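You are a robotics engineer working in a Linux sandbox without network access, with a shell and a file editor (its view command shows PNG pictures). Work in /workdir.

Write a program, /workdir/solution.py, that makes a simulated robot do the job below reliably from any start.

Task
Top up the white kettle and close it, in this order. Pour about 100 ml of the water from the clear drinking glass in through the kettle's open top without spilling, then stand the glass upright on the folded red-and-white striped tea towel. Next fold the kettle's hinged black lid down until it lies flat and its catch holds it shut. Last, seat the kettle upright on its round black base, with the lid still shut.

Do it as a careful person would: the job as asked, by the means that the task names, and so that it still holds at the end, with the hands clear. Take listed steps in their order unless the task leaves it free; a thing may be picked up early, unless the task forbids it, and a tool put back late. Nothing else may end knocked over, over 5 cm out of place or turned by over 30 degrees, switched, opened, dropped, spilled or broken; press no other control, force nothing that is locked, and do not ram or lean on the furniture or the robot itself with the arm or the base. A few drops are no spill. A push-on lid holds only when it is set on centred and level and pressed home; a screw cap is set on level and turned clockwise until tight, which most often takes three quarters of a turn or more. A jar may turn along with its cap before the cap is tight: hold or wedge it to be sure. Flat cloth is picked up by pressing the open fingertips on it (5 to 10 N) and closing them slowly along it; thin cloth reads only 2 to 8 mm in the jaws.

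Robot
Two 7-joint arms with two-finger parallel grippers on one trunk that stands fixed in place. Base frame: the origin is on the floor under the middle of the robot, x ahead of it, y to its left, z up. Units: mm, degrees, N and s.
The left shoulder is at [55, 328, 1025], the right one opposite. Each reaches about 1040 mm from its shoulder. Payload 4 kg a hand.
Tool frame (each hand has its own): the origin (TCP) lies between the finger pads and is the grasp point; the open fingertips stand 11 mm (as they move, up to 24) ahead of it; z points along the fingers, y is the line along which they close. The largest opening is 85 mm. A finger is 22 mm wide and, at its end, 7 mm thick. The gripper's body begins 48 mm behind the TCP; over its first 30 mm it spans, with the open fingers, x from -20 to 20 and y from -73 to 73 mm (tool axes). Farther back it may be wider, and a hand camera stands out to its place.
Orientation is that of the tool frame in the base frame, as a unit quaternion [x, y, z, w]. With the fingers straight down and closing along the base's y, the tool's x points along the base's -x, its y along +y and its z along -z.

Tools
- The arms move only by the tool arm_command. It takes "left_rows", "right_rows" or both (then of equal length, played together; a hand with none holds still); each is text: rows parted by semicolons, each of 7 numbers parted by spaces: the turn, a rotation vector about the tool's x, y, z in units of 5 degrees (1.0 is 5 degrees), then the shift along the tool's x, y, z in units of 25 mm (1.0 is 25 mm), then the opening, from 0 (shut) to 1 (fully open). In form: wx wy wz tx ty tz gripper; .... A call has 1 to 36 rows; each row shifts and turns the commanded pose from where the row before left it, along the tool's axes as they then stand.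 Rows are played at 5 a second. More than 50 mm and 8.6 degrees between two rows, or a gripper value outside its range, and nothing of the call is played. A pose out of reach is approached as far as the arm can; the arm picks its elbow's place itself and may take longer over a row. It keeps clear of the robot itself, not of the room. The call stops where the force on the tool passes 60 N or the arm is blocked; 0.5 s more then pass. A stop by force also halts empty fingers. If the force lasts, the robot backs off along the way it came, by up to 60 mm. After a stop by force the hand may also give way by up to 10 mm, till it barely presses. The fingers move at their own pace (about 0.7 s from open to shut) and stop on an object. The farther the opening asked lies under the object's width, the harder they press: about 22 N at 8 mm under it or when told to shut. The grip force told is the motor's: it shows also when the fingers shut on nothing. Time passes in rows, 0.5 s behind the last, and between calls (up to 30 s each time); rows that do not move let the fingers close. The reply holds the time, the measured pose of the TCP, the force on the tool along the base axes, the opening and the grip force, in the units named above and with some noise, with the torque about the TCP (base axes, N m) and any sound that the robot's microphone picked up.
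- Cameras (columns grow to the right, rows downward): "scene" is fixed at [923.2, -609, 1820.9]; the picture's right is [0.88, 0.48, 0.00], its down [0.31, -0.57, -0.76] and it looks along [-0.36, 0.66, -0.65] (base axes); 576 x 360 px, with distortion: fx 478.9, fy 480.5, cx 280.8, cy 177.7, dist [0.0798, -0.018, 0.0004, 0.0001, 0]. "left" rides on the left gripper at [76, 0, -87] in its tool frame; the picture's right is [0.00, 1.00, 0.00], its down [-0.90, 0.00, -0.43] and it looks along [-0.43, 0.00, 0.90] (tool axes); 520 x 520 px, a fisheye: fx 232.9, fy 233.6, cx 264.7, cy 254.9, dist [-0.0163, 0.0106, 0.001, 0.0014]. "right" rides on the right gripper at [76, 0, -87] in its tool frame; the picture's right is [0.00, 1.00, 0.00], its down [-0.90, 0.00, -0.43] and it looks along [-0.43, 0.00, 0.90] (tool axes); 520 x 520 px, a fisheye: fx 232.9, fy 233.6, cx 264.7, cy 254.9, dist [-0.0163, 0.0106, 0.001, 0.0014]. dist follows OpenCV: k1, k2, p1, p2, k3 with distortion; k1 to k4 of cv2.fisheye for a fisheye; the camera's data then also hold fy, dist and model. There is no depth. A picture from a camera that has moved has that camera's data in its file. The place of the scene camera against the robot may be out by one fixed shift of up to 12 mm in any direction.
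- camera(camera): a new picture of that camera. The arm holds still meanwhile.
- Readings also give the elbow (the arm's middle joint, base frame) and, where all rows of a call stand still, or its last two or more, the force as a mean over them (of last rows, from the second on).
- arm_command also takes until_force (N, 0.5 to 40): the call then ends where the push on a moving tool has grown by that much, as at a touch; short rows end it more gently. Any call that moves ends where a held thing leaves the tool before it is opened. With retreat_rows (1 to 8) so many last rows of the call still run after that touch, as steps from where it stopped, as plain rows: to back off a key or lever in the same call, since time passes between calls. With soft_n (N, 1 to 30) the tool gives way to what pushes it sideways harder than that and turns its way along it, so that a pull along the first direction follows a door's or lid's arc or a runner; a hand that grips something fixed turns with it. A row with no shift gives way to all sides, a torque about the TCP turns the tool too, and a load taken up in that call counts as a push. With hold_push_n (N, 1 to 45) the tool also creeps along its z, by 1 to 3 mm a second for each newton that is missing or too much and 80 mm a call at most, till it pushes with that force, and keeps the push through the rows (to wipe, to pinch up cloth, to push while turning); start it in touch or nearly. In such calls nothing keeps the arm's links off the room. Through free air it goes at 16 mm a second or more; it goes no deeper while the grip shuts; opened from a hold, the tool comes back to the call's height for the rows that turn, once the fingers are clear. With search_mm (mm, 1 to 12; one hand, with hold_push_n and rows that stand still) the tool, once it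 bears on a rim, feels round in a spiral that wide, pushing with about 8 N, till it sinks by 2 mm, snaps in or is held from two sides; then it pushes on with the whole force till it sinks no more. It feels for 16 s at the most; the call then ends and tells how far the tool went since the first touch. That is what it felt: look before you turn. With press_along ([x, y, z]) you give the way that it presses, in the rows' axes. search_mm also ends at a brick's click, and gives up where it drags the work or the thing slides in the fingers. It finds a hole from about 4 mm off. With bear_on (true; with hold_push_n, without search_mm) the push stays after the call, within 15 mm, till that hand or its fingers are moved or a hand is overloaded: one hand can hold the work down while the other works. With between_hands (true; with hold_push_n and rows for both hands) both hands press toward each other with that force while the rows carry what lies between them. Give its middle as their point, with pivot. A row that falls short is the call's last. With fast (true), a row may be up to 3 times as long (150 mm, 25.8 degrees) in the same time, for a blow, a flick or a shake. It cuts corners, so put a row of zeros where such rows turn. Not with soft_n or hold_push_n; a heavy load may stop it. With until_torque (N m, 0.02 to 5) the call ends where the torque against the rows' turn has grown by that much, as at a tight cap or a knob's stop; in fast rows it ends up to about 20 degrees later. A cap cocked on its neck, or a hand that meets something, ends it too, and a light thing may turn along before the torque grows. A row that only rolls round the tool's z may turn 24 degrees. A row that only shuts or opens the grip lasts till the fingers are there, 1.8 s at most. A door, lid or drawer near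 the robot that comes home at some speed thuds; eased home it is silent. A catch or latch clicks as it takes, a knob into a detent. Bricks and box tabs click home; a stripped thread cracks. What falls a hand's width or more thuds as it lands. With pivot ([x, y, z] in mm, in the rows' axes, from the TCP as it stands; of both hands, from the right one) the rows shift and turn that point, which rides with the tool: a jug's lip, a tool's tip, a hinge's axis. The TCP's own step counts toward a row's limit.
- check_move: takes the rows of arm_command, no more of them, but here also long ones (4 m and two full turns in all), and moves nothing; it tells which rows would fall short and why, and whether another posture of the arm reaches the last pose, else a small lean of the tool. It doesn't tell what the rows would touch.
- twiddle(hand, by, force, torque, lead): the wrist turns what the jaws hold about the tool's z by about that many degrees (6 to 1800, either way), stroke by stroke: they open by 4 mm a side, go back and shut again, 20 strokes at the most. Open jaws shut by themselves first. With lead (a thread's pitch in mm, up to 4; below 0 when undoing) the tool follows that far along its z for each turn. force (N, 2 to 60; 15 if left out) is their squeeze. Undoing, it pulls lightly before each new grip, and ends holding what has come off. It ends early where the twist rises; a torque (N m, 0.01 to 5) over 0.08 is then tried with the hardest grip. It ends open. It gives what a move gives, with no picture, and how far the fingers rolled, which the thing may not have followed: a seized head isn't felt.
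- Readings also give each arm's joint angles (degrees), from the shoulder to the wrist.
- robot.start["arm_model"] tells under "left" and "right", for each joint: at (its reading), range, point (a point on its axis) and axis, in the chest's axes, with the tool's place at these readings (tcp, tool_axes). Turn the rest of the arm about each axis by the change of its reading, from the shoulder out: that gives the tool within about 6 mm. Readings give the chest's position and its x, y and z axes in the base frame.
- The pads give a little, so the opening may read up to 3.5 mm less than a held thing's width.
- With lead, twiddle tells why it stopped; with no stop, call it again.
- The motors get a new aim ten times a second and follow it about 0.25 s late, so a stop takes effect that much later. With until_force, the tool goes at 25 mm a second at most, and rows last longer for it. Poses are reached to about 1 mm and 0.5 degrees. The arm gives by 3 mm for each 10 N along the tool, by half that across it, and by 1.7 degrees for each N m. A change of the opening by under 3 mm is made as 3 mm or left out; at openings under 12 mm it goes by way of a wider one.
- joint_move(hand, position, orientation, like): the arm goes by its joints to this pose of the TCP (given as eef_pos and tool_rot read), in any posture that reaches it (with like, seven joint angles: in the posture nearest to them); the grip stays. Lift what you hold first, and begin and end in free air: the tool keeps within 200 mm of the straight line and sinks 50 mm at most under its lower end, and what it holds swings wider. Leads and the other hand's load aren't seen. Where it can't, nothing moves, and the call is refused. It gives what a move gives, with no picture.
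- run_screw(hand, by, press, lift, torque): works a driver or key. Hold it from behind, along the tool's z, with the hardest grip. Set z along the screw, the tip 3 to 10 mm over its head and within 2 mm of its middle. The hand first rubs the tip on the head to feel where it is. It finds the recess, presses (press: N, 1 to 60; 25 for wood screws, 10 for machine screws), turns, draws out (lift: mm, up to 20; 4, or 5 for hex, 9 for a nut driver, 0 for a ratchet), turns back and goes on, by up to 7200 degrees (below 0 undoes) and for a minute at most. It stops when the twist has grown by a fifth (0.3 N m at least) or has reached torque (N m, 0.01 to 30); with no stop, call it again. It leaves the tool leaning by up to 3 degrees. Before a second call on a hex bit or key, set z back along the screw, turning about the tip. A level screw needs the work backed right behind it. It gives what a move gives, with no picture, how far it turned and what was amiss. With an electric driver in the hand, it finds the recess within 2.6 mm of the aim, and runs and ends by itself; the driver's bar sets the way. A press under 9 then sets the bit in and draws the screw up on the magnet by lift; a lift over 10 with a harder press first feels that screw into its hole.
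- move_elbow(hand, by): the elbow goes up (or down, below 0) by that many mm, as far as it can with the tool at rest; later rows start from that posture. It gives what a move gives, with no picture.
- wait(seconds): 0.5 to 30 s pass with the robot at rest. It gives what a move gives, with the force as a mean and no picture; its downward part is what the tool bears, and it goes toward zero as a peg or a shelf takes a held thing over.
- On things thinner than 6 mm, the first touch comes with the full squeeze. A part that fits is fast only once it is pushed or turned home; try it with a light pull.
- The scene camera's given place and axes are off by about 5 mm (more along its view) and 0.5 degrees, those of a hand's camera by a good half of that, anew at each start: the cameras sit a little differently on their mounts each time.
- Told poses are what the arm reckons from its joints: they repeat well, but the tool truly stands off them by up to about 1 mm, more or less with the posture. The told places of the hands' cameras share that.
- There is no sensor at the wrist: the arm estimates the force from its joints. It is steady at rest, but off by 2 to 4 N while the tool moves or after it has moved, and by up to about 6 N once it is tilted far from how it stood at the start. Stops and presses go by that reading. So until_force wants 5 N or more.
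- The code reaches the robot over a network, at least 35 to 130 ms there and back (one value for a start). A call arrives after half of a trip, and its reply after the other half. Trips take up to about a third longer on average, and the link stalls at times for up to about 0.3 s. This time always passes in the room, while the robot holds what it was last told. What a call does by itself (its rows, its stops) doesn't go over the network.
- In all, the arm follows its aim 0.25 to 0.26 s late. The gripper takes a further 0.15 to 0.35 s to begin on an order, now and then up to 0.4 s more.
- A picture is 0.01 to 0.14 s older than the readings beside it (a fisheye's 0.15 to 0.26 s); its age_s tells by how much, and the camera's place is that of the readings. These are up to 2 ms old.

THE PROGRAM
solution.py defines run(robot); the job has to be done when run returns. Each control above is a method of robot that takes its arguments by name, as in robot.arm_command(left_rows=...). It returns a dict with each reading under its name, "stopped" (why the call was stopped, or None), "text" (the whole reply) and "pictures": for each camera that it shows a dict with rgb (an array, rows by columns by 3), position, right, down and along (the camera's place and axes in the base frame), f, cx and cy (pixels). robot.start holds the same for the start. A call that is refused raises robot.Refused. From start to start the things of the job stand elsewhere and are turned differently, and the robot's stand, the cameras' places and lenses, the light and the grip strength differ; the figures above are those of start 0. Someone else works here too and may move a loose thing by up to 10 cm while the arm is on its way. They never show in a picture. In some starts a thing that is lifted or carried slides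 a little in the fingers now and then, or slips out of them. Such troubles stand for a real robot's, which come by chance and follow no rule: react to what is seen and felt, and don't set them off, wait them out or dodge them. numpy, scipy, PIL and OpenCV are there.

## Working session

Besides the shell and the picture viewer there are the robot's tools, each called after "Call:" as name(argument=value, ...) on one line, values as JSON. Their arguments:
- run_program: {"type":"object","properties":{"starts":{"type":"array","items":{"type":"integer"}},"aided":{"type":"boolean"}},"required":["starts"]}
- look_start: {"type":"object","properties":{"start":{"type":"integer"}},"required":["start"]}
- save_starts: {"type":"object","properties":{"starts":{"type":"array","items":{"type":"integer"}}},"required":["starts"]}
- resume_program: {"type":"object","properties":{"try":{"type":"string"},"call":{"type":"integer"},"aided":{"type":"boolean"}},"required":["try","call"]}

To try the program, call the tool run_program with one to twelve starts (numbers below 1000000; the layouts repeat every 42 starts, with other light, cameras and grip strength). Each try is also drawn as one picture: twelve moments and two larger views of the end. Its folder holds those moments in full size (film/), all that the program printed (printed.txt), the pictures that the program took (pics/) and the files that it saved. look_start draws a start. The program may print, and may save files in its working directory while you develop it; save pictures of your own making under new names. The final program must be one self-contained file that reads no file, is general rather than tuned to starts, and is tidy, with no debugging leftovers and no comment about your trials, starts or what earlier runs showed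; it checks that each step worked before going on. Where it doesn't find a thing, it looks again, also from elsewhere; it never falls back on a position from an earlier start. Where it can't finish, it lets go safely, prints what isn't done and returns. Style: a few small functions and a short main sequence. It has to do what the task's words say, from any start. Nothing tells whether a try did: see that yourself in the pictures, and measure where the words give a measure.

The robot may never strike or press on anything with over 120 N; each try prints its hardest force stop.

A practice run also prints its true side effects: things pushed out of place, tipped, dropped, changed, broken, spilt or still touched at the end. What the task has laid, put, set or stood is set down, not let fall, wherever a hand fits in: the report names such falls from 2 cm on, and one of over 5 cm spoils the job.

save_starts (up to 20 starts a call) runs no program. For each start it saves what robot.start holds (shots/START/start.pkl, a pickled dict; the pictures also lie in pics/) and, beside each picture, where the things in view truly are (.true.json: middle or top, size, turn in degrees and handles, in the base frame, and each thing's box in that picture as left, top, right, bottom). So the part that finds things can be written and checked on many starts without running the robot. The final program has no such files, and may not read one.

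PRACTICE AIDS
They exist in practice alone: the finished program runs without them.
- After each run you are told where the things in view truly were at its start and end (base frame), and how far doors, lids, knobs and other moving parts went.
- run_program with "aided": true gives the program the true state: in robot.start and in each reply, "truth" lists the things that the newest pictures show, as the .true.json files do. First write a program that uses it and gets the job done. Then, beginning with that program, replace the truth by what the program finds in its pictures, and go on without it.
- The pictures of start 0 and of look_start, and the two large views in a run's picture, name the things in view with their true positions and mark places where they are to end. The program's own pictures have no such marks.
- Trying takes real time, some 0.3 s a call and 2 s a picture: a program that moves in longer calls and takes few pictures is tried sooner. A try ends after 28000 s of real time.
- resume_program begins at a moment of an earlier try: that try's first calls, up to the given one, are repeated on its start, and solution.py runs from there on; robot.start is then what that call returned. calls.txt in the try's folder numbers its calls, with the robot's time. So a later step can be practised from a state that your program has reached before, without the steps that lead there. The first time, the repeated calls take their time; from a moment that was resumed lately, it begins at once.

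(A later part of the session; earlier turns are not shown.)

```bash
cd /workdir; sed -n 1,420p solution.py
```

```text
"""Top up the kettle from the glass, stand the glass on the towel, shut the lid, seat the kettle.

Units are mm and degrees. A pose is a 4 x 4 matrix in the base frame. A thing's own frame has its
origin under the middle of its foot and z up; the kettle's x points to its handle.
"""
import contextlib
import copy
import functools
import heapq
import itertools

import cv2
import numpy as np
from scipy.ndimage import binary_erosion
from scipy.optimize import least_squares
from scipy.spatial import cKDTree
from scipy.spatial.transform import Rotation

UP = np.array([0.0, 0.0, 1.0])
WORKTOP, LOW = 910.0, 50.0
OPEN = 85.0
UPPER_ARM, FOREARM, HAND = 420.0, 314.0, 310.0


class Unfinished(Exception):
    """A step could not be done."""


class NoWay(Unfinished):
    """None of the plans for a move is clear."""


# ---------------------------------------------------------------- geometry

def heading(yaw):
    return np.array([np.cos(np.radians(yaw)), np.sin(np.radians(yaw)), 0.0])


def bearing(vector):
    return np.degrees(np.arctan2(vector[1], vector[0]))


def tilt_of(transform):
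    return np.degrees(np.arccos(min(transform[2, 2], 1)))


def unit(vectors):
    return vectors / (np.linalg.norm(vectors, axis=-1, keepdims=True) + 1e-12)


def pose(point=(0, 0, 0), turn=(0, 0, 0)):
    """The pose at a point, turned by a rotation vector."""
    result = np.eye(4)
    result[:3, :3], result[:3, 3] = cv2.Rodrigues(np.radians(np.array(turn, float)))[0], point
    return result


def turn_of(transform):
    return np.degrees(Rotation.from_matrix(transform[:3, :3]).as_rotvec())


def tool(point, yaw, pitch, roll=0):
    """A tool pose that points along yaw, pitched down, with the camera on top before the roll."""
    return pose(point, yaw * UP) @ pose(turn=(0, 90 + pitch, 0)) @ pose(turn=(180 + roll) * UP)


def standing(place):
    """The upright pose on the worktop under a pose."""
    return pose([*place[:2, 3], WORKTOP], bearing(place[:3, 0]) * UP)


def turned(transform, turn, about):
    return pose(about, turn) @ pose(-about) @ transform


def placed(transform, points):
    """Points of a frame in the outer frame; a stack of poses gives a stack of point sets."""
    return points @ transform[..., :3, :3].swapaxes(-1, -2) + transform[..., None, :3, 3]


def carried(transform, spheres):
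    """Spheres, as rows of centre and radius, in the outer frame."""
    return np.c_[placed(transform, spheres[:, :3]), spheres[:, 3]]


def blend(poses, mm, degrees, least=1):
    """The straight way through the poses, in steps no longer than given."""
    steps = [poses[0]]
    for a, b in zip(poses, poses[1:]):
        shift, turn = b[:3, 3] - a[:3, 3], turn_of(b @ np.linalg.inv(a))
        count = int(np.ceil(max(np.linalg.norm(shift) / mm, np.linalg.norm(turn) / degrees, least, 1)))
        for part in np.arange(1, count + 1) / count:
            steps.append(pose(part * shift) @ turned(a, part * turn, a[:3, 3]))
    return np.array(steps)


def apart(a, b):
    """The distance and the angle between two poses."""
    return np.linalg.norm(b[:3, 3] - a[:3, 3]), np.linalg.norm(turn_of(b @ np.linalg.inv(a)))


def wrist_of(poses):
    return poses[..., :3, 3] - HAND * poses[..., :3, 2]


def line(corners, step=10):
    corners = np.array(corners, float)
    return np.vstack([np.linspace(a, b, 1 + int(np.linalg.norm(b - a) / step), endpoint=False)
                      for a, b in zip(corners, corners[1:])] + [corners[-1]])


def ring(radius, height, count):
    angles = np.linspace(0, 2 * np.pi, count, endpoint=False)
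    return np.column_stack([radius * np.cos(angles), radius * np.sin(angles), np.full(count, height)])


def lathe(*profile, step=10):
    """Points on a round surface with the given (radius, height) profile."""
    return np.vstack([ring(r, z, 1 + int(2 * np.pi * r / step)) for r, z in line(profile, step)])


def grid(*axes):
    return np.stack(np.meshgrid(*axes, indexing="ij"), -1).astype(float)


def ball_joint(rotations, last):
    """The angles about z, y and z that give each rotation, going on from the last angles without a jump."""
    first = np.degrees(np.arctan2(rotations[:, 1, 2], rotations[:, 0, 2]))
    third = np.degrees(np.arctan2(rotations[:, 2, 1], -rotations[:, 2, 0]))
    flips = np.unwrap([last[0], *first], period=180)[1:] - first
    second = np.degrees(np.arccos(rotations[:, 2, 2].clip(-1, 1))) * np.cos(np.radians(flips))
    return np.column_stack([first + flips, second, np.unwrap([last[2], *(third + flips)], period=360)[1:]])


# ---------------------------------------------------------------- the arm

class Arm:
    def __init__(self, robot, hand):
        self.robot, self.hand, self.reply = robot, hand, robot.start
        self.model = robot.start["arm_model"][hand]
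        self.chest = np.array(robot.start["chest position"])
        self.shoulder = self.chain(self.joints)[1][1]
        upright = np.linalg.inv(self.chain(np.zeros(7))[0])
        self.senses = np.sign([turn_of(self.chain(joints)[0] @ upright).sum() for joints in np.eye(7)])
        self.opening, self.tare = OPEN, 0.0
        self.cameras = {hand: (), "scene": ()}
        self.other = None
        self.heard_click = False
        self.load = self.first_grip = self.taken_from = None

    def call(self, control, **arguments):
        self.reply = getattr(self.robot, control)(**arguments)
        self.heard_click |= "click" in self.reply["text"]

    def read(self, name):
        return np.array(self.reply[f"{self.hand}_{name}"])

    @property
    def joints(self):
        return self.read("joint angles")

    @property
    def width(self):
        return self.read("gripper_width")

    @property
    def weight(self):
        return -self.read("ft_force")[2] - self.tare

    @property
    def holding(self):
        return self.load and self.load[0]

    @property
    def hooks(self):
        return self.holding == "kettle"

    @property
    def pose(self):
        return pose(self.read("eef_pos"), np.degrees(Rotation.from_quat(self.read("tool_rot")).as_rotvec()))

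    @property
    def load_pose(self):
        return self.pose @ self.load[1]

    @property
    def aloft(self):
        return self.load_pose[2, 3] > WORKTOP + LOW

    def chain(self, joints):
        """The tool's pose and a point of each joint at the given joint angles."""
        motion, points = pose(self.chest), []
        for angle, at, point, axis in zip(joints, *(self.model[key] for key in ("at", "point", "axis"))):
            points.append((motion @ [*point, 1])[:3])
            motion = motion @ turned(np.eye(4), (angle - at) * unit(np.array(axis)), np.array(point))
        rest = pose(self.model["tcp"])
        rest[:3, :3] = np.transpose(self.model["tool_axes"])
        return motion @ rest, np.array(points)

    @property
    def body(self):
        """Spheres that cover the arm and its hand."""
        limb = line([self.shoulder, self.read("elbow"), wrist_of(self.pose)], 50)
        return np.vstack([np.insert(limb, 3, 60, axis=1), carried(self.pose, hand_spheres(self.width)) + [0, 0, 0, 10]])

    def elbow_for(self, wrists, lean):
        """Where the elbow stands when it leans that far to the right of straight up."""
        span = np.linalg.norm(wrists - self.shoulder, axis=-1, keepdims=True)
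        out = (wrists - self.shoulder) / span
        right = unit(np.cross(out, UP))
        along = np.minimum((UPPER_ARM ** 2 - FOREARM ** 2 + span ** 2) / (2 * span), UPPER_ARM)
        side = np.cos(np.radians(lean)) * np.cross(right, out) + np.sin(np.radians(lean)) * right
        return self.shoulder + along * out + np.sqrt(UPPER_ARM ** 2 - along ** 2) * side

    @property
    def lean(self):
        leans = np.arange(-120, 121)
        return leans[np.linalg.norm(self.elbow_for(wrist_of(self.pose), leans[:, None]) - self.read("elbow"), axis=1).argmin()]

    def postures(self, poses, leans, joints):
        """The joint angles for close tool poses and their leans, going on from the given angles."""
        wrists = wrist_of(poses)
        elbows = self.elbow_for(wrists, leans)
        upper, fore = unit(elbows - self.shoulder), unit(wrists - elbows)
        hinge = unit(np.cross(upper, fore))
        upper_axes, fore_axes = (np.stack([np.cross(hinge, limb), hinge, limb], -1) for limb in (upper, fore))
        hand, last = fore_axes.swapaxes(1, 2) @ poses[:, :3, :3] * [-1, -1, 1], joints * self.senses
        bend = np.degrees(np.arccos(np.sum(upper * fore, 1)))
        return np.column_stack([ball_joint(upper_axes, last[:3]), bend, ball_joint(hand, last[4:])]) * self.senses

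    def allows(self, postures, first):
        """Whether the joints keep some degrees from the ends of their ranges, or get no nearer to them than at first."""
        low, high = np.transpose(self.model["range"]) + np.outer([1, -1], [10, 1, 50, 1, 10, 1, 10])
        return np.all((np.minimum(low, first - 3) < postures) & (postures < np.maximum(high, first + 3)))

    def take(self, poses, postures, step_size=20):
        """Go along a leg by the joints. Rows only fill in while the wrist is bent: else the elbow wanders in them."""
        last = self.joints
        for index, (step, joints) in enumerate(zip(poses, postures), 1):
            if index == len(poses) or (abs(joints[5]) > 5 and np.abs(postures[index] - last).max() > step_size):
                try:
                    self.call("joint_move", hand=self.hand, position=step[:3, 3].tolist(), like=joints.tolist(),
                              orientation=Rotation.from_matrix(step[:3, :3]).as_quat().tolist())
                    self.check(self.reply["stopped"])
                except self.robot.Refused:
                    if last[5] * joints[5] < 20 * 20 or self.follow([step], 15, 4):
                        raise
                last = joints

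    def guide(self, poses):
        """Go through the poses in small steps by the joints, with the elbow leaning as it does."""
        poses = blend(poses, 12, 4)
        self.take(poses[1:], self.postures(poses, self.lean, self.joints)[1:], 8)

    def unwind(self, end):
        """Go straight to a posture by the joints, in free air."""
        for joints in np.linspace(self.joints, end, 2 + int(np.abs(end - self.joints).max() / 45))[1:]:
            self.take([self.chain(joints)[0]], [joints])

    def rows(self, steps):
        moves = np.linalg.inv(steps[:-1]) @ steps[1:]
        rows = [np.r_[turn_of(move) / 5, move[:3, 3] / 25, self.opening / OPEN] for move in moves]
        return {f"{self.hand}_rows": ";".join(" ".join(f"{value:.4f}" for value in row) for row in rows)}

    def follow(self, poses, mm=40, degrees=7, **options):
        """Move through the poses. Gives the reason if the arm stopped early."""
        steps = blend([self.pose, *poses], mm, degrees)[1:]
        for first in range(0, len(steps), 35):
            part = np.array([self.pose, *steps[first:first + 35]])
            self.call("arm_command", **self.rows(part), **options)
            if self.reply["stopped"] or "out of reach" in self.reply["text"]:
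                return self.reply["stopped"] or "out of reach"
        return None

    def holds(self):
        """Whether the glass keeps the fingers apart, or the kettle weighs on them wherever it has to hang free."""
        return (self.weight > 6 or not self.aloft) if self.hooks else self.width > 62

    def check(self, stop=None):
        """A lost load is a failure; so is a stop, unless it was only for a load that shifted in the fingers."""
        if self.load and not self.holds():
            raise Unfinished(f"the {self.holding} has slipped from the hand")
        if stop and "left the tool" not in stop:
            raise Unfinished(f"the arm stopped: {stop}")

    def go(self, poses, mm=40, degrees=7):
        for goal in poses:
            for _ in range(4):
                stop = self.follow([goal], mm, degrees)
                self.check(stop)
                if not stop:
                    break

    def glide(self, poses, mm):
        """Move through close poses without a halt, unless the load shifts."""
        for _ in range(4):
            stop = self.follow(poses, mm)
            self.check(stop)
            if not stop:
                return
            poses = poses[np.argmin([sum(apart(self.pose, step)) for step in poses]):]

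    def grip(self, opening):
        """Set the opening and give the width that the fingers reached."""
        self.opening = opening
        self.follow([self.pose])
        return self.width

    def look(self):
        """The pictures of the hand's and the scene's camera, once the arm is at rest."""
        self.call("wait", seconds=0.7)
        body = np.vstack([self.body, self.other.body])
        return [Picture(self.robot.camera(camera=name)["pictures"][name], body, *learnt)
                for name, learnt in self.cameras.items()]


# ---------------------------------------------------------------- pictures

FISHEYE_ANGLE = 1.09
NO_SPHERES = np.zeros((0, 4))


def hidden(eye, points, spheres):
    """Whether each point lies behind one of the spheres."""
    rays, centres = points - eye, spheres[:, :3] - eye
    along = unit(rays) @ centres.T
    touching = np.sqrt(np.abs(np.sum(centres ** 2, 1) - spheres[:, 3] ** 2))
    return np.any((touching < along) & (along < np.linalg.norm(rays, axis=-1, keepdims=True)), -1)


class Picture:
    """A picture with its camera's pose; the spheres of the robot's own body may block its view."""

    def __init__(self, data, body=NO_SPHERES, error=np.zeros(6), granite=0):
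        self.data, self.granite = data, granite
        self.told = pose(data["position"])
        self.told[:3, :3] = np.column_stack([data["right"], data["down"], data["along"]])
        self.camera = self.told @ pose(error[:3], error[3:])
        self.eye = self.camera[:3, 3]
        self.body = body[np.linalg.norm(body[:, :3] - self.eye, axis=1) > body[:, 3]]
        self.colour = np.log(cv2.GaussianBlur(data["rgb"].astype(np.float32), (0, 0), 0.7) + 25)
        self.light = self.colour.mean(2)

    def project(self, points):
        x, y, z = np.moveaxis((points - self.eye) @ self.camera[:3, :3], -1, 0)
        k, off_axis = self.data["dist"], np.hypot(x, y) + 1e-9
        if self.data["model"] == "fisheye":
            angle = np.arctan2(off_axis, z)
            radius = np.where(angle < FISHEYE_ANGLE, angle * np.polyval([*k[::-1], 1], angle ** 2), 9)
        else:
            slope = np.minimum(off_axis / np.maximum(z, 1e-6), 1.5)
            radius = slope * np.polyval([k[4], k[1], k[0], 1], slope ** 2)
        return np.stack([self.data["cx"] + self.data["f"] * radius * x / off_axis,
                         self.data["cy"] + self.data["fy"] * radius * y / off_axis], -1)

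    def sample(self, image, points):
        """The image's values where rows of points appear; zero outside it."""
        return cv2.remap(image, self.project(points).astype(np.float32), None, cv2.INTER_LINEAR)

    def sees(self, points, spheres):
        """Whether each point is in the picture, and behind neither the robot nor one of the spheres."""
        pixels = self.project(points)
        inside = np.all((pixels > 3) & (pixels < np.subtract(self.light.shape[::-1], 4)), -1)
        return inside & ~hidden(self.eye, points, np.vstack([self.body, spheres]))

    def speckle(self):
        """How strongly each place is speckled like the granite, which reads about 1."""
        xx, yy, xy = (cv2.Sobel(self.light, -1, *order) for order in ((2, 0), (0, 2), (1, 1)))
        spots = cv2.medianBlur(np.clip(400 * np.sqrt(np.abs(xx * yy - xy * xy)), 0, 255).astype(np.uint8), 11)
        return spots.astype(np.float32) / np.percentile(spots, 96)

    def traits(self):
        """Brightness, redness and blueness of each place against the granite's, and its speckle."""
        red, green, blue = np.moveaxis(cv2.GaussianBlur(self.colour, (0, 0), 1.5) - self.granite, -1, 0)
        return np.dstack([green, red - green, blue - green, self.speckle])

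    def coolness(self):
        return 3 * (self.traits[..., 2] - self.traits[..., 1])

    def red_or_white(self):
        return self.traits[..., 0] + 2 * self.traits[..., 1]


def worktop_middle(scene):
    """The middle of the largest stretch of granite."""
    plane = grid(np.arange(0, 1300, 5), np.arange(-1200, 1200, 5), [WORKTOP])[:, :, 0]
    granite = cv2.blur(scene.sample(scene.speckle, plane), (11, 11)) > 0.45
    widest = plane.reshape(-1, 3)[cv2.blur(1.0 * granite, (121, 121), borderType=cv2.BORDER_CONSTANT).argmax()]
    return plane[granite & (np.linalg.norm(plane - widest, axis=2) < 550)].mean(0)


def overview(arm, middle):
    """Three tool poses high over the worktop that look at it from different sides."""
    yaw, distance = bearing(middle - arm.shoulder), np.hypot(*(middle - arm.shoulder)[:2])
    point = middle - 150 * heading(yaw) + 400 * UP
    pitch = np.interp(distance, [550, 770], [68, 45])
    return [tool(point + 80 * side * heading(yaw + 90), yaw + 10 * side, pitch, -40 * side) for side in (0, -1, 1)]


def grain(picture, plane):
    """The fine pattern that the picture shows on the worktop's plane, with unit contrast."""
    flat = picture.sample(picture.light, plane)
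    fine = cv2.GaussianBlur(flat, (0, 0), 1) - cv2.GaussianBlur(flat, (0, 0), 3)
    speckled = picture.sample(picture.speckle, plane) > 0.3
    return speckled * np.clip(fine / np.sqrt(cv2.GaussianBlur(fine ** 2, (0, 0), 3) + 1e-4), -2, 2)


def matches(first, second, plane):
    """Places on the plane where the two pictures show the same patch of granite."""
    a, b = grain(first, plane), grain(second, plane)
    pairs = []
    for row, column in itertools.product(range(26, len(a) - 26, 14), repeat=2):
        fit = cv2.matchTemplate(b[row - 26:row + 27, column - 26:column + 27],
                                a[row - 10:row + 11, column - 10:column + 11], cv2.TM_CCOEFF_NORMED)
        if fit.max() > 0.65 and np.sum(fit > 0.5 * fit.max()) < 22:
            fine = cv2.resize(fit, None, fx=9, fy=9, interpolation=cv2.INTER_CUBIC)
```

```bash
cd /workdir; sed -n 420,830p solution.py
```

```text
            fine = cv2.resize(fit, None, fx=9, fy=9, interpolation=cv2.INTER_CUBIC)
            shift = (np.array(np.unravel_index(fine.argmax(), fine.shape)) - 148) / 9
            pairs.append([plane[row, column], plane[row, column] + (plane[1, 1] - plane[0, 0]) * [*shift, 0]])
    return np.reshape(pairs, (-1, 2, 3))


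def camera_errors(pictures, plane):
    """How the hand's and the scene's camera sit off their told places: so that all views of the granite agree."""
    found = [(views, matches(*views, plane)) for views in itertools.combinations(pictures, 2)]

    def on_worktop(picture, points, errors):
        error = errors[:6] if picture.data["model"] == "fisheye" else errors[6:]
        camera = picture.told @ pose(error[:3], error[3:])
        rays = placed(camera @ np.linalg.inv(picture.told), points) - camera[:3, 3]
        return (camera[:3, 3] + rays * (WORKTOP - camera[2, 3]) / rays[:, 2:])[:, :2]

    def misfit(errors):
        gaps = [on_worktop(a, pairs[:, 0], errors) - on_worktop(b, pairs[:, 1], errors) for (a, b), pairs in found]
        return np.r_[np.vstack(gaps).ravel(), errors / np.repeat([3, 0.3, 9, 0.5], 3)]

    rough = least_squares(misfit, np.zeros(12), loss="cauchy", f_scale=5).x
    return least_squares(misfit, rough, loss="cauchy", f_scale=0.7).x.reshape(2, 6)


def bare_worktop(pictures, plane):
    """Where on the plane two pictures agree on the granite's pattern."""
    grains = [grain(picture, plane) for picture in pictures]
    agreement = np.max([cv2.blur(a * b, (15, 15)) for a, b in itertools.combinations(grains, 2)], 0)
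    return cv2.morphologyEx((agreement > 0.4).astype(np.uint8), cv2.MORPH_OPEN, np.ones((15, 15), np.uint8)) > 0


def find_walls(plane, bare, shoulder):
    """The worktop's two long edges that meet at a right angle away from the robot, as normals and distances."""
    normals = ring(1, 0, 720)
    outline = plane[bare & ~binary_erosion(bare, border_value=1)] @ normals.T
    edges = np.percentile(plane[bare][::9] @ normals.T, 98, axis=0) + np.arange(0, 60, 2)[:, None]
    votes = np.array([np.exp(-((outline - edge) / 6) ** 2).sum(0) for edge in edges])
    length, distance = votes.max(0), edges[votes.argmax(0), np.arange(len(normals))]
    length[normals @ shoulder > distance] = 0
    corner = np.argmax(length + np.roll(length, 180))
    walls = [wall for wall in (corner, corner - 180) if length[wall] > 20]
    return normals[walls], distance[walls]


def worktop_tiles(plane, bare, normals, distances):
    """The middles of squares of 60 mm that cover the worktop near its bare granite."""
    tiles, granite = plane[::24, ::24].reshape(-1, 3), plane[bare][::5]
    within = (np.min(granite @ normals.T, 0) - 30 < tiles @ normals.T) & (tiles @ normals.T < distances + 10)
    return tiles[within.all(1) & (cKDTree(granite).query(tiles)[0] < 240)]


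# ---------------------------------------------------------------- the things

GLASS_TOP, GLASS_RADIUS = 92.0, 39.0
KETTLE_TOP, MOUTH_RADIUS = 196.0, 61.0
HINGE, LID_OPEN = np.array([63.0, 0.0, 199.0]), 82.0
HANDLE = line([(66, 0, 178), (108, 0, 178), (126, 0, 158), (126, 0, 55), (108, 0, 35), (78, 0, 35)])
TOWEL_TOP, BASE_FLOOR, BASE_TOP, BASE_RADIUS = 17.0, 17.0, 23.0, 89.5
STAR = 11 * np.vstack([np.eye(3), -np.eye(3)])


def lid_frame(angle):
    """The lid's frame in the kettle's; it lies along -x from the hinge."""
    return pose(HINGE, (0, angle, 0))


def lid_shape(angle):
    lid = lathe((61, 0), (20, 12), (12, 28)) - [61, 0, 0]
    return placed(lid_frame(angle), lid[lid[:, 0] > -110])


MAST, COLUMN = line([(-30, 0, 900), (-30, 0, 1600)], 25), lathe((80, -150), (80, 60), step=30)
SWITCH_WAY = heading(-59)
SWITCH = line([78 * SWITCH_WAY, 115 * SWITCH_WAY]) + 20 * UP
SHAPES = {"kettle": np.vstack([lathe((78, 0), (78, 20), (MOUTH_RADIUS, KETTLE_TOP)),
                               line([(-64, 0, 165), (-81, 0, KETTLE_TOP)]),
                               (np.vstack([HANDLE, SWITCH])[:, None] + STAR).reshape(-1, 3)]),
          "glass": lathe((34, 0), (GLASS_RADIUS + 1, GLASS_TOP)),
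          "towel": grid(np.arange(-80, 81, 16), np.arange(-80, 81, 16), [TOWEL_TOP]).reshape(-1, 3),
          "base": lathe((BASE_RADIUS, 0), (BASE_RADIUS, BASE_TOP)),
          "bottle": lathe((31, 0), (31, 130), (18, 165), (18, 188)),
          "tin": lathe((37, 0), (37, 82))}


class World(dict):
    """The pose of each thing by its name, with the walls, the robot's resting parts and the lid's angle."""

    def __init__(self, walls, own_body, tiles=None):
        self.walls, self.own_body, self.tiles = walls, own_body, tiles
        self.lid_angle, self.found, self.done_with = LID_OPEN, {}, ()
        self.fill, self.to_keep, self.allowance = 0, None, 9.5

    def shape(self, name):
        return np.vstack([SHAPES[name], lid_shape(self.lid_angle)]) if name == "kettle" else SHAPES[name]

    @property
    def off_centre(self):
        return np.hypot(*(self["kettle"] - self["base"])[:2, 3])

    @property
    def over_base(self):
        return self.off_centre < 100

    @property
    def misfit(self):
        """How badly the kettle sits: a tilted one is not centred by the dish, so each degree counts as a mm."""
        return self.off_centre + tilt_of(self["kettle"])

    @property
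    def seated(self):
        return self.misfit < self.allowance

    def resting(self, name, place):
        """The pose of a thing that stands under the place; the kettle may stand in its base or on the rim."""
        off_centre = self.but(kettle=place).off_centre if name == "kettle" else np.inf
        return pose(np.interp(off_centre, [10, 30, 90, 165], [BASE_FLOOR, BASE_TOP, BASE_TOP, 0]) * UP) @ standing(place)

    def but(self, **poses):
        """A copy in which the named things stand elsewhere."""
        other = copy.copy(self)
        other.update(poses)
        return other


# ---------------------------------------------------------------- planning

ENOUGH, LEAST = 25.0, 5.0
SHOULDER_TORQUE = 35.3
LEANS = np.array([0, 20, -20, 40, -40, 60, -60, 80, -80])
WRIST_BOX = grid([-42], [-7, 7], [-94, -110], [16]).reshape(-1, 4)


def hand_spheres(opening):
    """Spheres that cover the hand. The box under its wrist comes first."""
    half = opening / 2
    paired = np.array([(0, half + 4, 8, 10), (0, half + 5, -12, 11), (0, half + 10, -35, 15),
                       (0, 30 + 0.55 * half, -62, 21), (0, 14, -105, 36), (54, 22, -153, 27)])
    single = [(0, 0, -70, 22), (76, 0, -97, 26), (0, 0, -140, 40), (0, 0, -180, 40), (0, 0, -220, 40),
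              (0, 0, -260, 42), (0, 0, -HAND, 55)]
    return np.vstack([WRIST_BOX, paired, paired * [1, -1, 1, 1], single])


class Room:
    """Tells by how many mm a way keeps clear of the things, the walls and the ends of the arm's reach and strength."""

    def __init__(self, arm, world, without=(), held=None, opening=OPEN):
        self.arm, self.walls, self.spheres = arm, world.walls, hand_spheres(opening)
        name, grip = held or (None, None)
        self.kettle_in_hand, self.unhooking = grip[:3, 3] if name == "kettle" else None, None
        if held and name not in without:
            load = placed(grip, world.shape(name)[::5 if name == "glass" else 13])
            self.spheres = np.vstack([self.spheres, np.c_[load, np.zeros(len(load))]])
            self.unhooking = (Room(arm, world, (*without, name)), way_out(grip)) if name == "kettle" else None
        self.things = cKDTree(np.vstack([world.own_body] + [
            placed(world[other], world.shape(other)) for other in world if other not in (name, *without)]))

    def clearance(self, points):
        walls = np.min(self.walls[1] - points @ self.walls[0].T, -1, initial=np.inf)
        return np.min([self.things.query(points, distance_upper_bound=110)[0], walls], 0)

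    def strength(self, poses, elbows):
        """The torque that the second joint has to spare with the kettle, as a margin; low down a sag does little harm."""
        if self.kettle_in_hand is None:
            return np.inf
        foot = placed(poses, self.kettle_in_hand[None])
        arms = [(point - self.arm.shoulder)[..., :2] for point in (elbows, wrist_of(poses)[:, None], poses[:, None, :3, 3], foot)]
        moment = sum(weight * arm for weight, arm in zip((19.5, 19.4, 10.4, 15.0), arms)) / 1000
        spare = SHOULDER_TORQUE - np.sum(moment * unit(arms[0]), -1)
        return np.where(foot[..., 2] > WORKTOP + LOW, LEAST + 20 * spare, ENOUGH + 1.5 * spare)

    def margins(self, poses, leans, by_rows=False):
        """The margin at each pose for each lean. In rows the elbow drifts with the wrist, most if that is straight."""
        wrists = wrist_of(poses)[:, None]
        span = np.linalg.norm(wrists - self.arm.shoulder, axis=-1)
        reach = np.minimum(UPPER_ARM + FOREARM - span, span - 250) + 0 * leans
        if reach.min() < -10:
            return reach
        elbows = self.arm.elbow_for(wrists, leans[..., None])
        bend = np.degrees(np.arccos(np.sum(unit(wrists - elbows) * poses[:, None, :3, 2], -1).clip(-1, 1)))
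        limb = np.concatenate([np.linspace(wrists, elbows, 5)[1:], [elbows + by_rows * (wrists - wrists[0])]])
        limb = np.minimum(self.clearance(limb), limb[..., 2] - WORKTOP) - np.reshape([45, 45, 50, 65, 65], (-1, 1, 1))
        centres = placed(poses, self.spheres[:, :3])
        may_skim = np.where(np.arange(len(self.spheres)) < len(WRIST_BOX), 35, 15)
        hand = np.minimum(self.clearance(centres), centres[..., 2] - WORKTOP + may_skim) - self.spheres[:, 3]
        wrist = np.minimum(2 * (115 - bend), 8 + bend if by_rows else np.inf)
        return np.min(np.broadcast_arrays(reach, wrist, limb.min(0), hand.min(1, keepdims=True),
                                          self.strength(poses, elbows)), 0)

    def scores(self, plan):
        """The plan's least margin for each lean of the elbow; a kettle in the hand has to be unhooked at its end."""
        scores = self.margins(blend(plan, 25, 12), LEANS, by_rows=True).min(0)
        if self.unhooking and scores.max() > 0:
            room, steps = self.unhooking
            return np.minimum(scores, LEAST + room.scores(plan[-1] @ steps))
        return scores

    def best_score(self, plans):
        best = -np.inf
        for plan in plans.values():
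            if best < ENOUGH:
                best = max(best, self.scores(plan).max())
        return min(best, ENOUGH)

    def detours(self, start, goal):
        """States above and around the ends and the middle of a way."""
        middle = blend([start[0], goal[0]], np.inf, np.inf, 2)[1]
        for place, lean, up in itertools.product((start[0], middle, goal[0]), {start[1], goal[1]}, (0, 80, 170, 270)):
            ahead, out = (heading(bearing(way)) for way in (place[:3, 2], place[:3, 3] - self.arm.shoulder))
            for shift in (0 * out, -110 * ahead, -200 * out, 130 * out):
                yield pose(shift + up * UP) @ place, lean
        for place, swing, up in itertools.product((start, goal), (-40, 40), (0, 170)):
            yield pose(up * UP) @ place[0], place[1] + swing

    def leg(self, start, end):
        """The close poses from one (pose, lean) state to another, with their leans and margins."""
        poses = blend([start[0], end[0]], 25, 5, abs(end[1] - start[1]) / 5)
        leans = np.linspace(start[1], end[1], len(poses))[:, None]
        return poses, leans, self.margins(poses, leans)

    def route(self, start, joints, plan, lean):
        """The shortest and clearest legs to a plan's start, after which the joints can follow it; None if there are none."""
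        arm, goal, first = self.arm, (plan[0], lean), self.arm.postures(start[0][None], start[1], joints)[0]
        least = min(LEAST, *(self.leg(end, end)[2].min() - 3 for end in (start, goal)))
        states = [start, goal] + [via for via in self.detours(start, goal) if self.leg(via, via)[2].min() > LEAST]
        places = np.array([np.r_[place[:3, 3], wrist_of(place), 3 * lean] for place, lean in states])
        lengths = np.linalg.norm(places[:, None] - places, axis=2) + 60 * (1 - np.eye(len(states)))
        queue, reached, best = [], {}, (np.inf, None)

        def branch(here, cost, joints, legs):
            for there in set(range(1, len(states))) - {here}:
                estimate = cost + lengths[here, there] + lengths[there, 1]
                heapq.heappush(queue, (estimate, len(queue), id(legs), cost, here, there, joints, legs))

        branch(0, 0, joints, [])
        for _ in range(600):
            if not queue or queue[0][0] > 0.8 * best[0]:
                break
            *_, cost, here, there, joints, legs = heapq.heappop(queue)
            poses, leans, margins = self.leg(states[here], states[there])
            postures = arm.postures(poses, leans, joints)
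            cost += lengths[here, there] * (1 + np.mean(np.maximum(2 * ENOUGH - margins, 0) ** 2) / 400)
            node = (there, *np.sign(postures[-1, [1, 5]]))
            if margins.min() > least and arm.allows(postures, first) and cost < reached.get(node, np.inf):
                reached[node], legs = cost, legs + [(poses[1:], postures[1:])]
                branch(there, cost, postures[-1], legs)
                if there == 1 and cost < best[0] and self.suits(plan, lean, postures[-1]):
                    best = cost, legs
        return best[1]

    def suits(self, plan, lean, joints):
        """Whether the joints can follow the plan. An open, level hand needs its wrist bent upward, to turn its load later."""
        picking = self.arm.opening == OPEN and plan[0][2, 2] > -0.52 and len(plan) > 1
        postures = self.arm.postures(blend(plan, 25, 5), lean, joints)
        return not (picking and joints[5] > 0) and self.arm.allows(postures, self.arm.joints)


def ranked(room, plans, start):
    """The keys and leans of the plans that are clear and suit the joints; the clearest and nearest come first."""
    choices, tried = [], []
    for key, plan in plans.items():
        mm, degrees = apart(start, plan[0])
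        for lean, score in zip(LEANS, room.scores(plan)):
            if score > LEAST:
                effort = mm / 150 + degrees / 30 + abs(lean) / 40
                choices.append((min(score, ENOUGH) * (1 - effort / 40) + min(score, 1.5 * ENOUGH) / 10, key, lean))
    for _, key, lean in sorted(choices, key=lambda choice: -choice[0]):
        joints = room.arm.postures(plans[key][0][None], lean, np.zeros(7))[0]
        flipped = joints - [0, 0, 0, 0, np.copysign(180, joints[4]), 2 * joints[5], np.copysign(180, joints[6])]
        if tried.count(key) < 2 and (room.suits(plans[key], lean, joints) or room.suits(plans[key], lean, flipped)):
            tried.append(key)
            yield key, lean


YAWS = range(-180, 180, 10)
CAMERA = np.array([76.0, 0.0, -87.0])
PINCH_OPENING, HOOK_OPENING = 38.0, 60.0
GLASS_GRIPS = {15: (55, 6), 30: (32, 5)}


def glass_grip(pitch):
    """The glass's pose in the tool; a steeper hand takes it nearer to its rim."""
    under_rim, short = GLASS_GRIPS[pitch]
    return np.linalg.inv(tool((-short, 0, GLASS_TOP - under_rim), 0, pitch))


def kettle_grip(side):
    """The kettle's pose in the tool: one finger hooks under the handle's bend, the other backs its bar."""
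    return np.linalg.inv(tool((125.5, 14 * side, 121), 90 * side, 10, 50 * side))


def hanging_grip(side):
    """The kettle's pose in the tool once its weight has drawn it along the finger."""
    return kettle_grip(side) @ pose((-5, 9 * side, 4), (side, 3, 2 * side))


def way_out(grip):
    """The tool's poses, from one that holds the kettle by that grip, on its way down and back out of the handle."""
    side = min((1, -1), key=lambda side: apart(kettle_grip(side), grip)[1])
    low = grip @ pose(-14 * UP) @ np.linalg.inv(kettle_grip(side))
    return np.array([low, low @ pose(-70 * UP)])


def nose_up(place):
    """The tool's pose for carrying: tipped up a little, the hooked kettle swings toward the hand and not off its tips."""
    return turned(place, 4 * unit(np.cross(place[:3, 2], UP)), place[:3, 3])


def view_plans(world, point, load=None):
    """Poses that look at the point past the kettle; a glass in the hand stays upright, and the view goes over its water."""
    if load:
        views = [pose(point + 60 * UP - 330 * heading(yaw), yaw * UP) @ np.linalg.inv(load[1]) for yaw in YAWS]
    else:
        views = [tool(point + rise * UP - back * heading(yaw), yaw, pitch)
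                 for yaw in YAWS for pitch, back, rise in ((30, 230, 160), (35, 150, 130), (60, 60, 170))]
    spheres = blockers(world, "glass")
    spheres = spheres * (np.linalg.norm((spheres[:, :3] - point)[:, :2], axis=1).min(initial=np.inf) > 40)
    return {key: [view] for key, view in enumerate(views) if not hidden(placed(view, CAMERA[None]), point, spheres)}


def take_plans(world, grip):
    plans = {}
    for yaw in YAWS:
        grasp = pose(world["glass"][:3, 3], yaw * UP) @ np.linalg.inv(grip)
        plans[yaw] = [pose(-80 * heading(yaw) + 10 * UP) @ grasp, grasp, pose(50 * UP) @ grasp]
    return plans


def pouring(world, grip, yaw, side, tilt):
    """The tool's pose with the glass tilted sideways and its lip just past the mouth's middle."""
    toward = heading(yaw + 90 * side)
    height = KETTLE_TOP + np.interp(tilt, [0, 35, 60], [125, 98, 72])
    lip = world["kettle"][:3, 3] + 10 * toward + height * UP
    upright = pose(lip - GLASS_RADIUS * toward - GLASS_TOP * UP, yaw * UP)
    return turned(upright, tilt * np.cross(UP, toward), lip) @ np.linalg.inv(grip)


def pour_plans(world, grip):
    plans = {}
    for yaw, side in itertools.product(YAWS, (1, -1)):
        tilts = [pouring(world, grip, yaw, side, tilt) for tilt in (0, 25, 50, 77)]
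        plans[yaw, side] = [pose(-110 * heading(yaw) + 10 * UP) @ tilts[0], *tilts]
    return plans


def stand_plans(world, grip):
    plans = {}
    for yaw in YAWS:
        down = pose(world["towel"][:3, 3] + TOWEL_TOP * UP, yaw * UP) @ np.linalg.inv(grip)
        back = -heading(yaw)
        plans[yaw] = [pose(80 * back + 90 * UP) @ down, pose(20 * UP) @ down, down, pose(75 * back + 20 * UP) @ down]
    return plans


def pinch_plans(world, goal):
    """Pinch the kettle's handle or rim, where the hand clears the lid, and slide the kettle to the goal."""
    kettle, hand, lid = world["kettle"], hand_spheres(PINCH_OPENING), cKDTree(lid_shape(world.lid_angle))
    pinches = [tool((120, 0, 165), 180, pitch) for pitch in (20, 40)]
    pinches += [tool((105, 0, 176), yaw, pitch) for yaw, pitch in ((180, 70), (0, 70), (0, 50))]
    for spot, side, pitch in itertools.product((-135, -115, -95, -75, 75, 95, 115, 135), (90, -90), (45, 60, 80)):
        pinches.append(tool(54 * heading(spot) + 5 * heading(spot + side) + (KETTLE_TOP - 12) * UP, spot + side, pitch))
    ways = [(pose(60 * UP) @ pinch, pinch) for pinch in pinches]
    if apart(kettle, goal)[0] < 20:
        bars = [tool((126, 0, 100), yaw, pitch) for pitch in (10, 30) for yaw in range(80, 281, 25)]
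        ways += [(bar @ pose(-60 * UP), bar @ pose(5 * UP)) for bar in bars]
    plans = {}
    for key, (ready, pinch) in enumerate(ways):
        if np.min(lid.query(placed(blend([ready, pinch], 10, 90), hand[:, :3]))[0] - hand[:, 3]) > 8:
            plans[key] = [kettle @ ready, *blend([kettle, goal], 25, 10) @ pinch, goal @ ready]
    return plans


def lid_plans(world):
    """From the side, the shut fingertips follow the back of the lid down, beside its knob."""
    plans = {}
    for side, yaw, pitch in itertools.product((1, -1), (70, 90, 110, 135, 160), (25, 35, 50)):
        def pushing(angle, gap):
            tip = lid_frame(angle) @ [-86, -28 * side, gap, 1]
            return world["kettle"] @ tool(tip[:3], yaw * side, pitch) @ pose(-18 * UP)

        ready = pushing(LID_OPEN, 42)
        arc = [pushing(angle, 18) for angle in np.linspace(LID_OPEN, 12, 7)]
        plans[side, yaw, pitch] = [ready @ pose(-90 * UP), ready, *arc, pushing(0, 18), pushing(0, 78)]
    return plans


def draw_plans(world, pull):
    """The shut fingertips press on the base's dish and draw it along."""
    plans = {}
    for yaw, pitch in itertools.product(YAWS, (35, 50)):
        press = tool(world["base"][:3, 3] + pull + BASE_FLOOR * UP, yaw, pitch) @ pose((11, 0, -21))
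        plans[yaw, pitch] = [pose(shift) @ press for shift in (60 * UP, -7 * UP, pull - 7 * UP, pull + 60 * UP)]
    return plans


def hook_plan(world, side):
    """A kettle that is not over its base yet is lifted; if its switch points ahead, it first backs out from under the cord."""
    hooked = world["kettle"] @ np.linalg.inv(kettle_grip(side))
    back = -50 * (side < 0) * world["kettle"][:3, :3] @ SWITCH_WAY
    lift = [nose_up(pose(back + rise * UP) @ hooked) for rise in (25, 95)]
    return [*hooked @ way_out(kettle_grip(side))[::-1], hooked] + ([] if world.over_base else lift)


def seating(world, grip, yaw):
    """The pose of the tool, pointing along yaw, with the kettle in the base's dish."""
    hand = np.linalg.inv(grip)
    return pose(world["base"][:3, 3] + BASE_FLOOR * UP, (yaw - bearing(hand[:3, 2])) * UP) @ hand


def seat_plans(arm, world, grip, short):
    """Come down short of a base that is too far off for the arm's strength, and go on just over its rim."""
    inward = short * heading(bearing(arm.shoulder - world["base"][:3, 3]))
```

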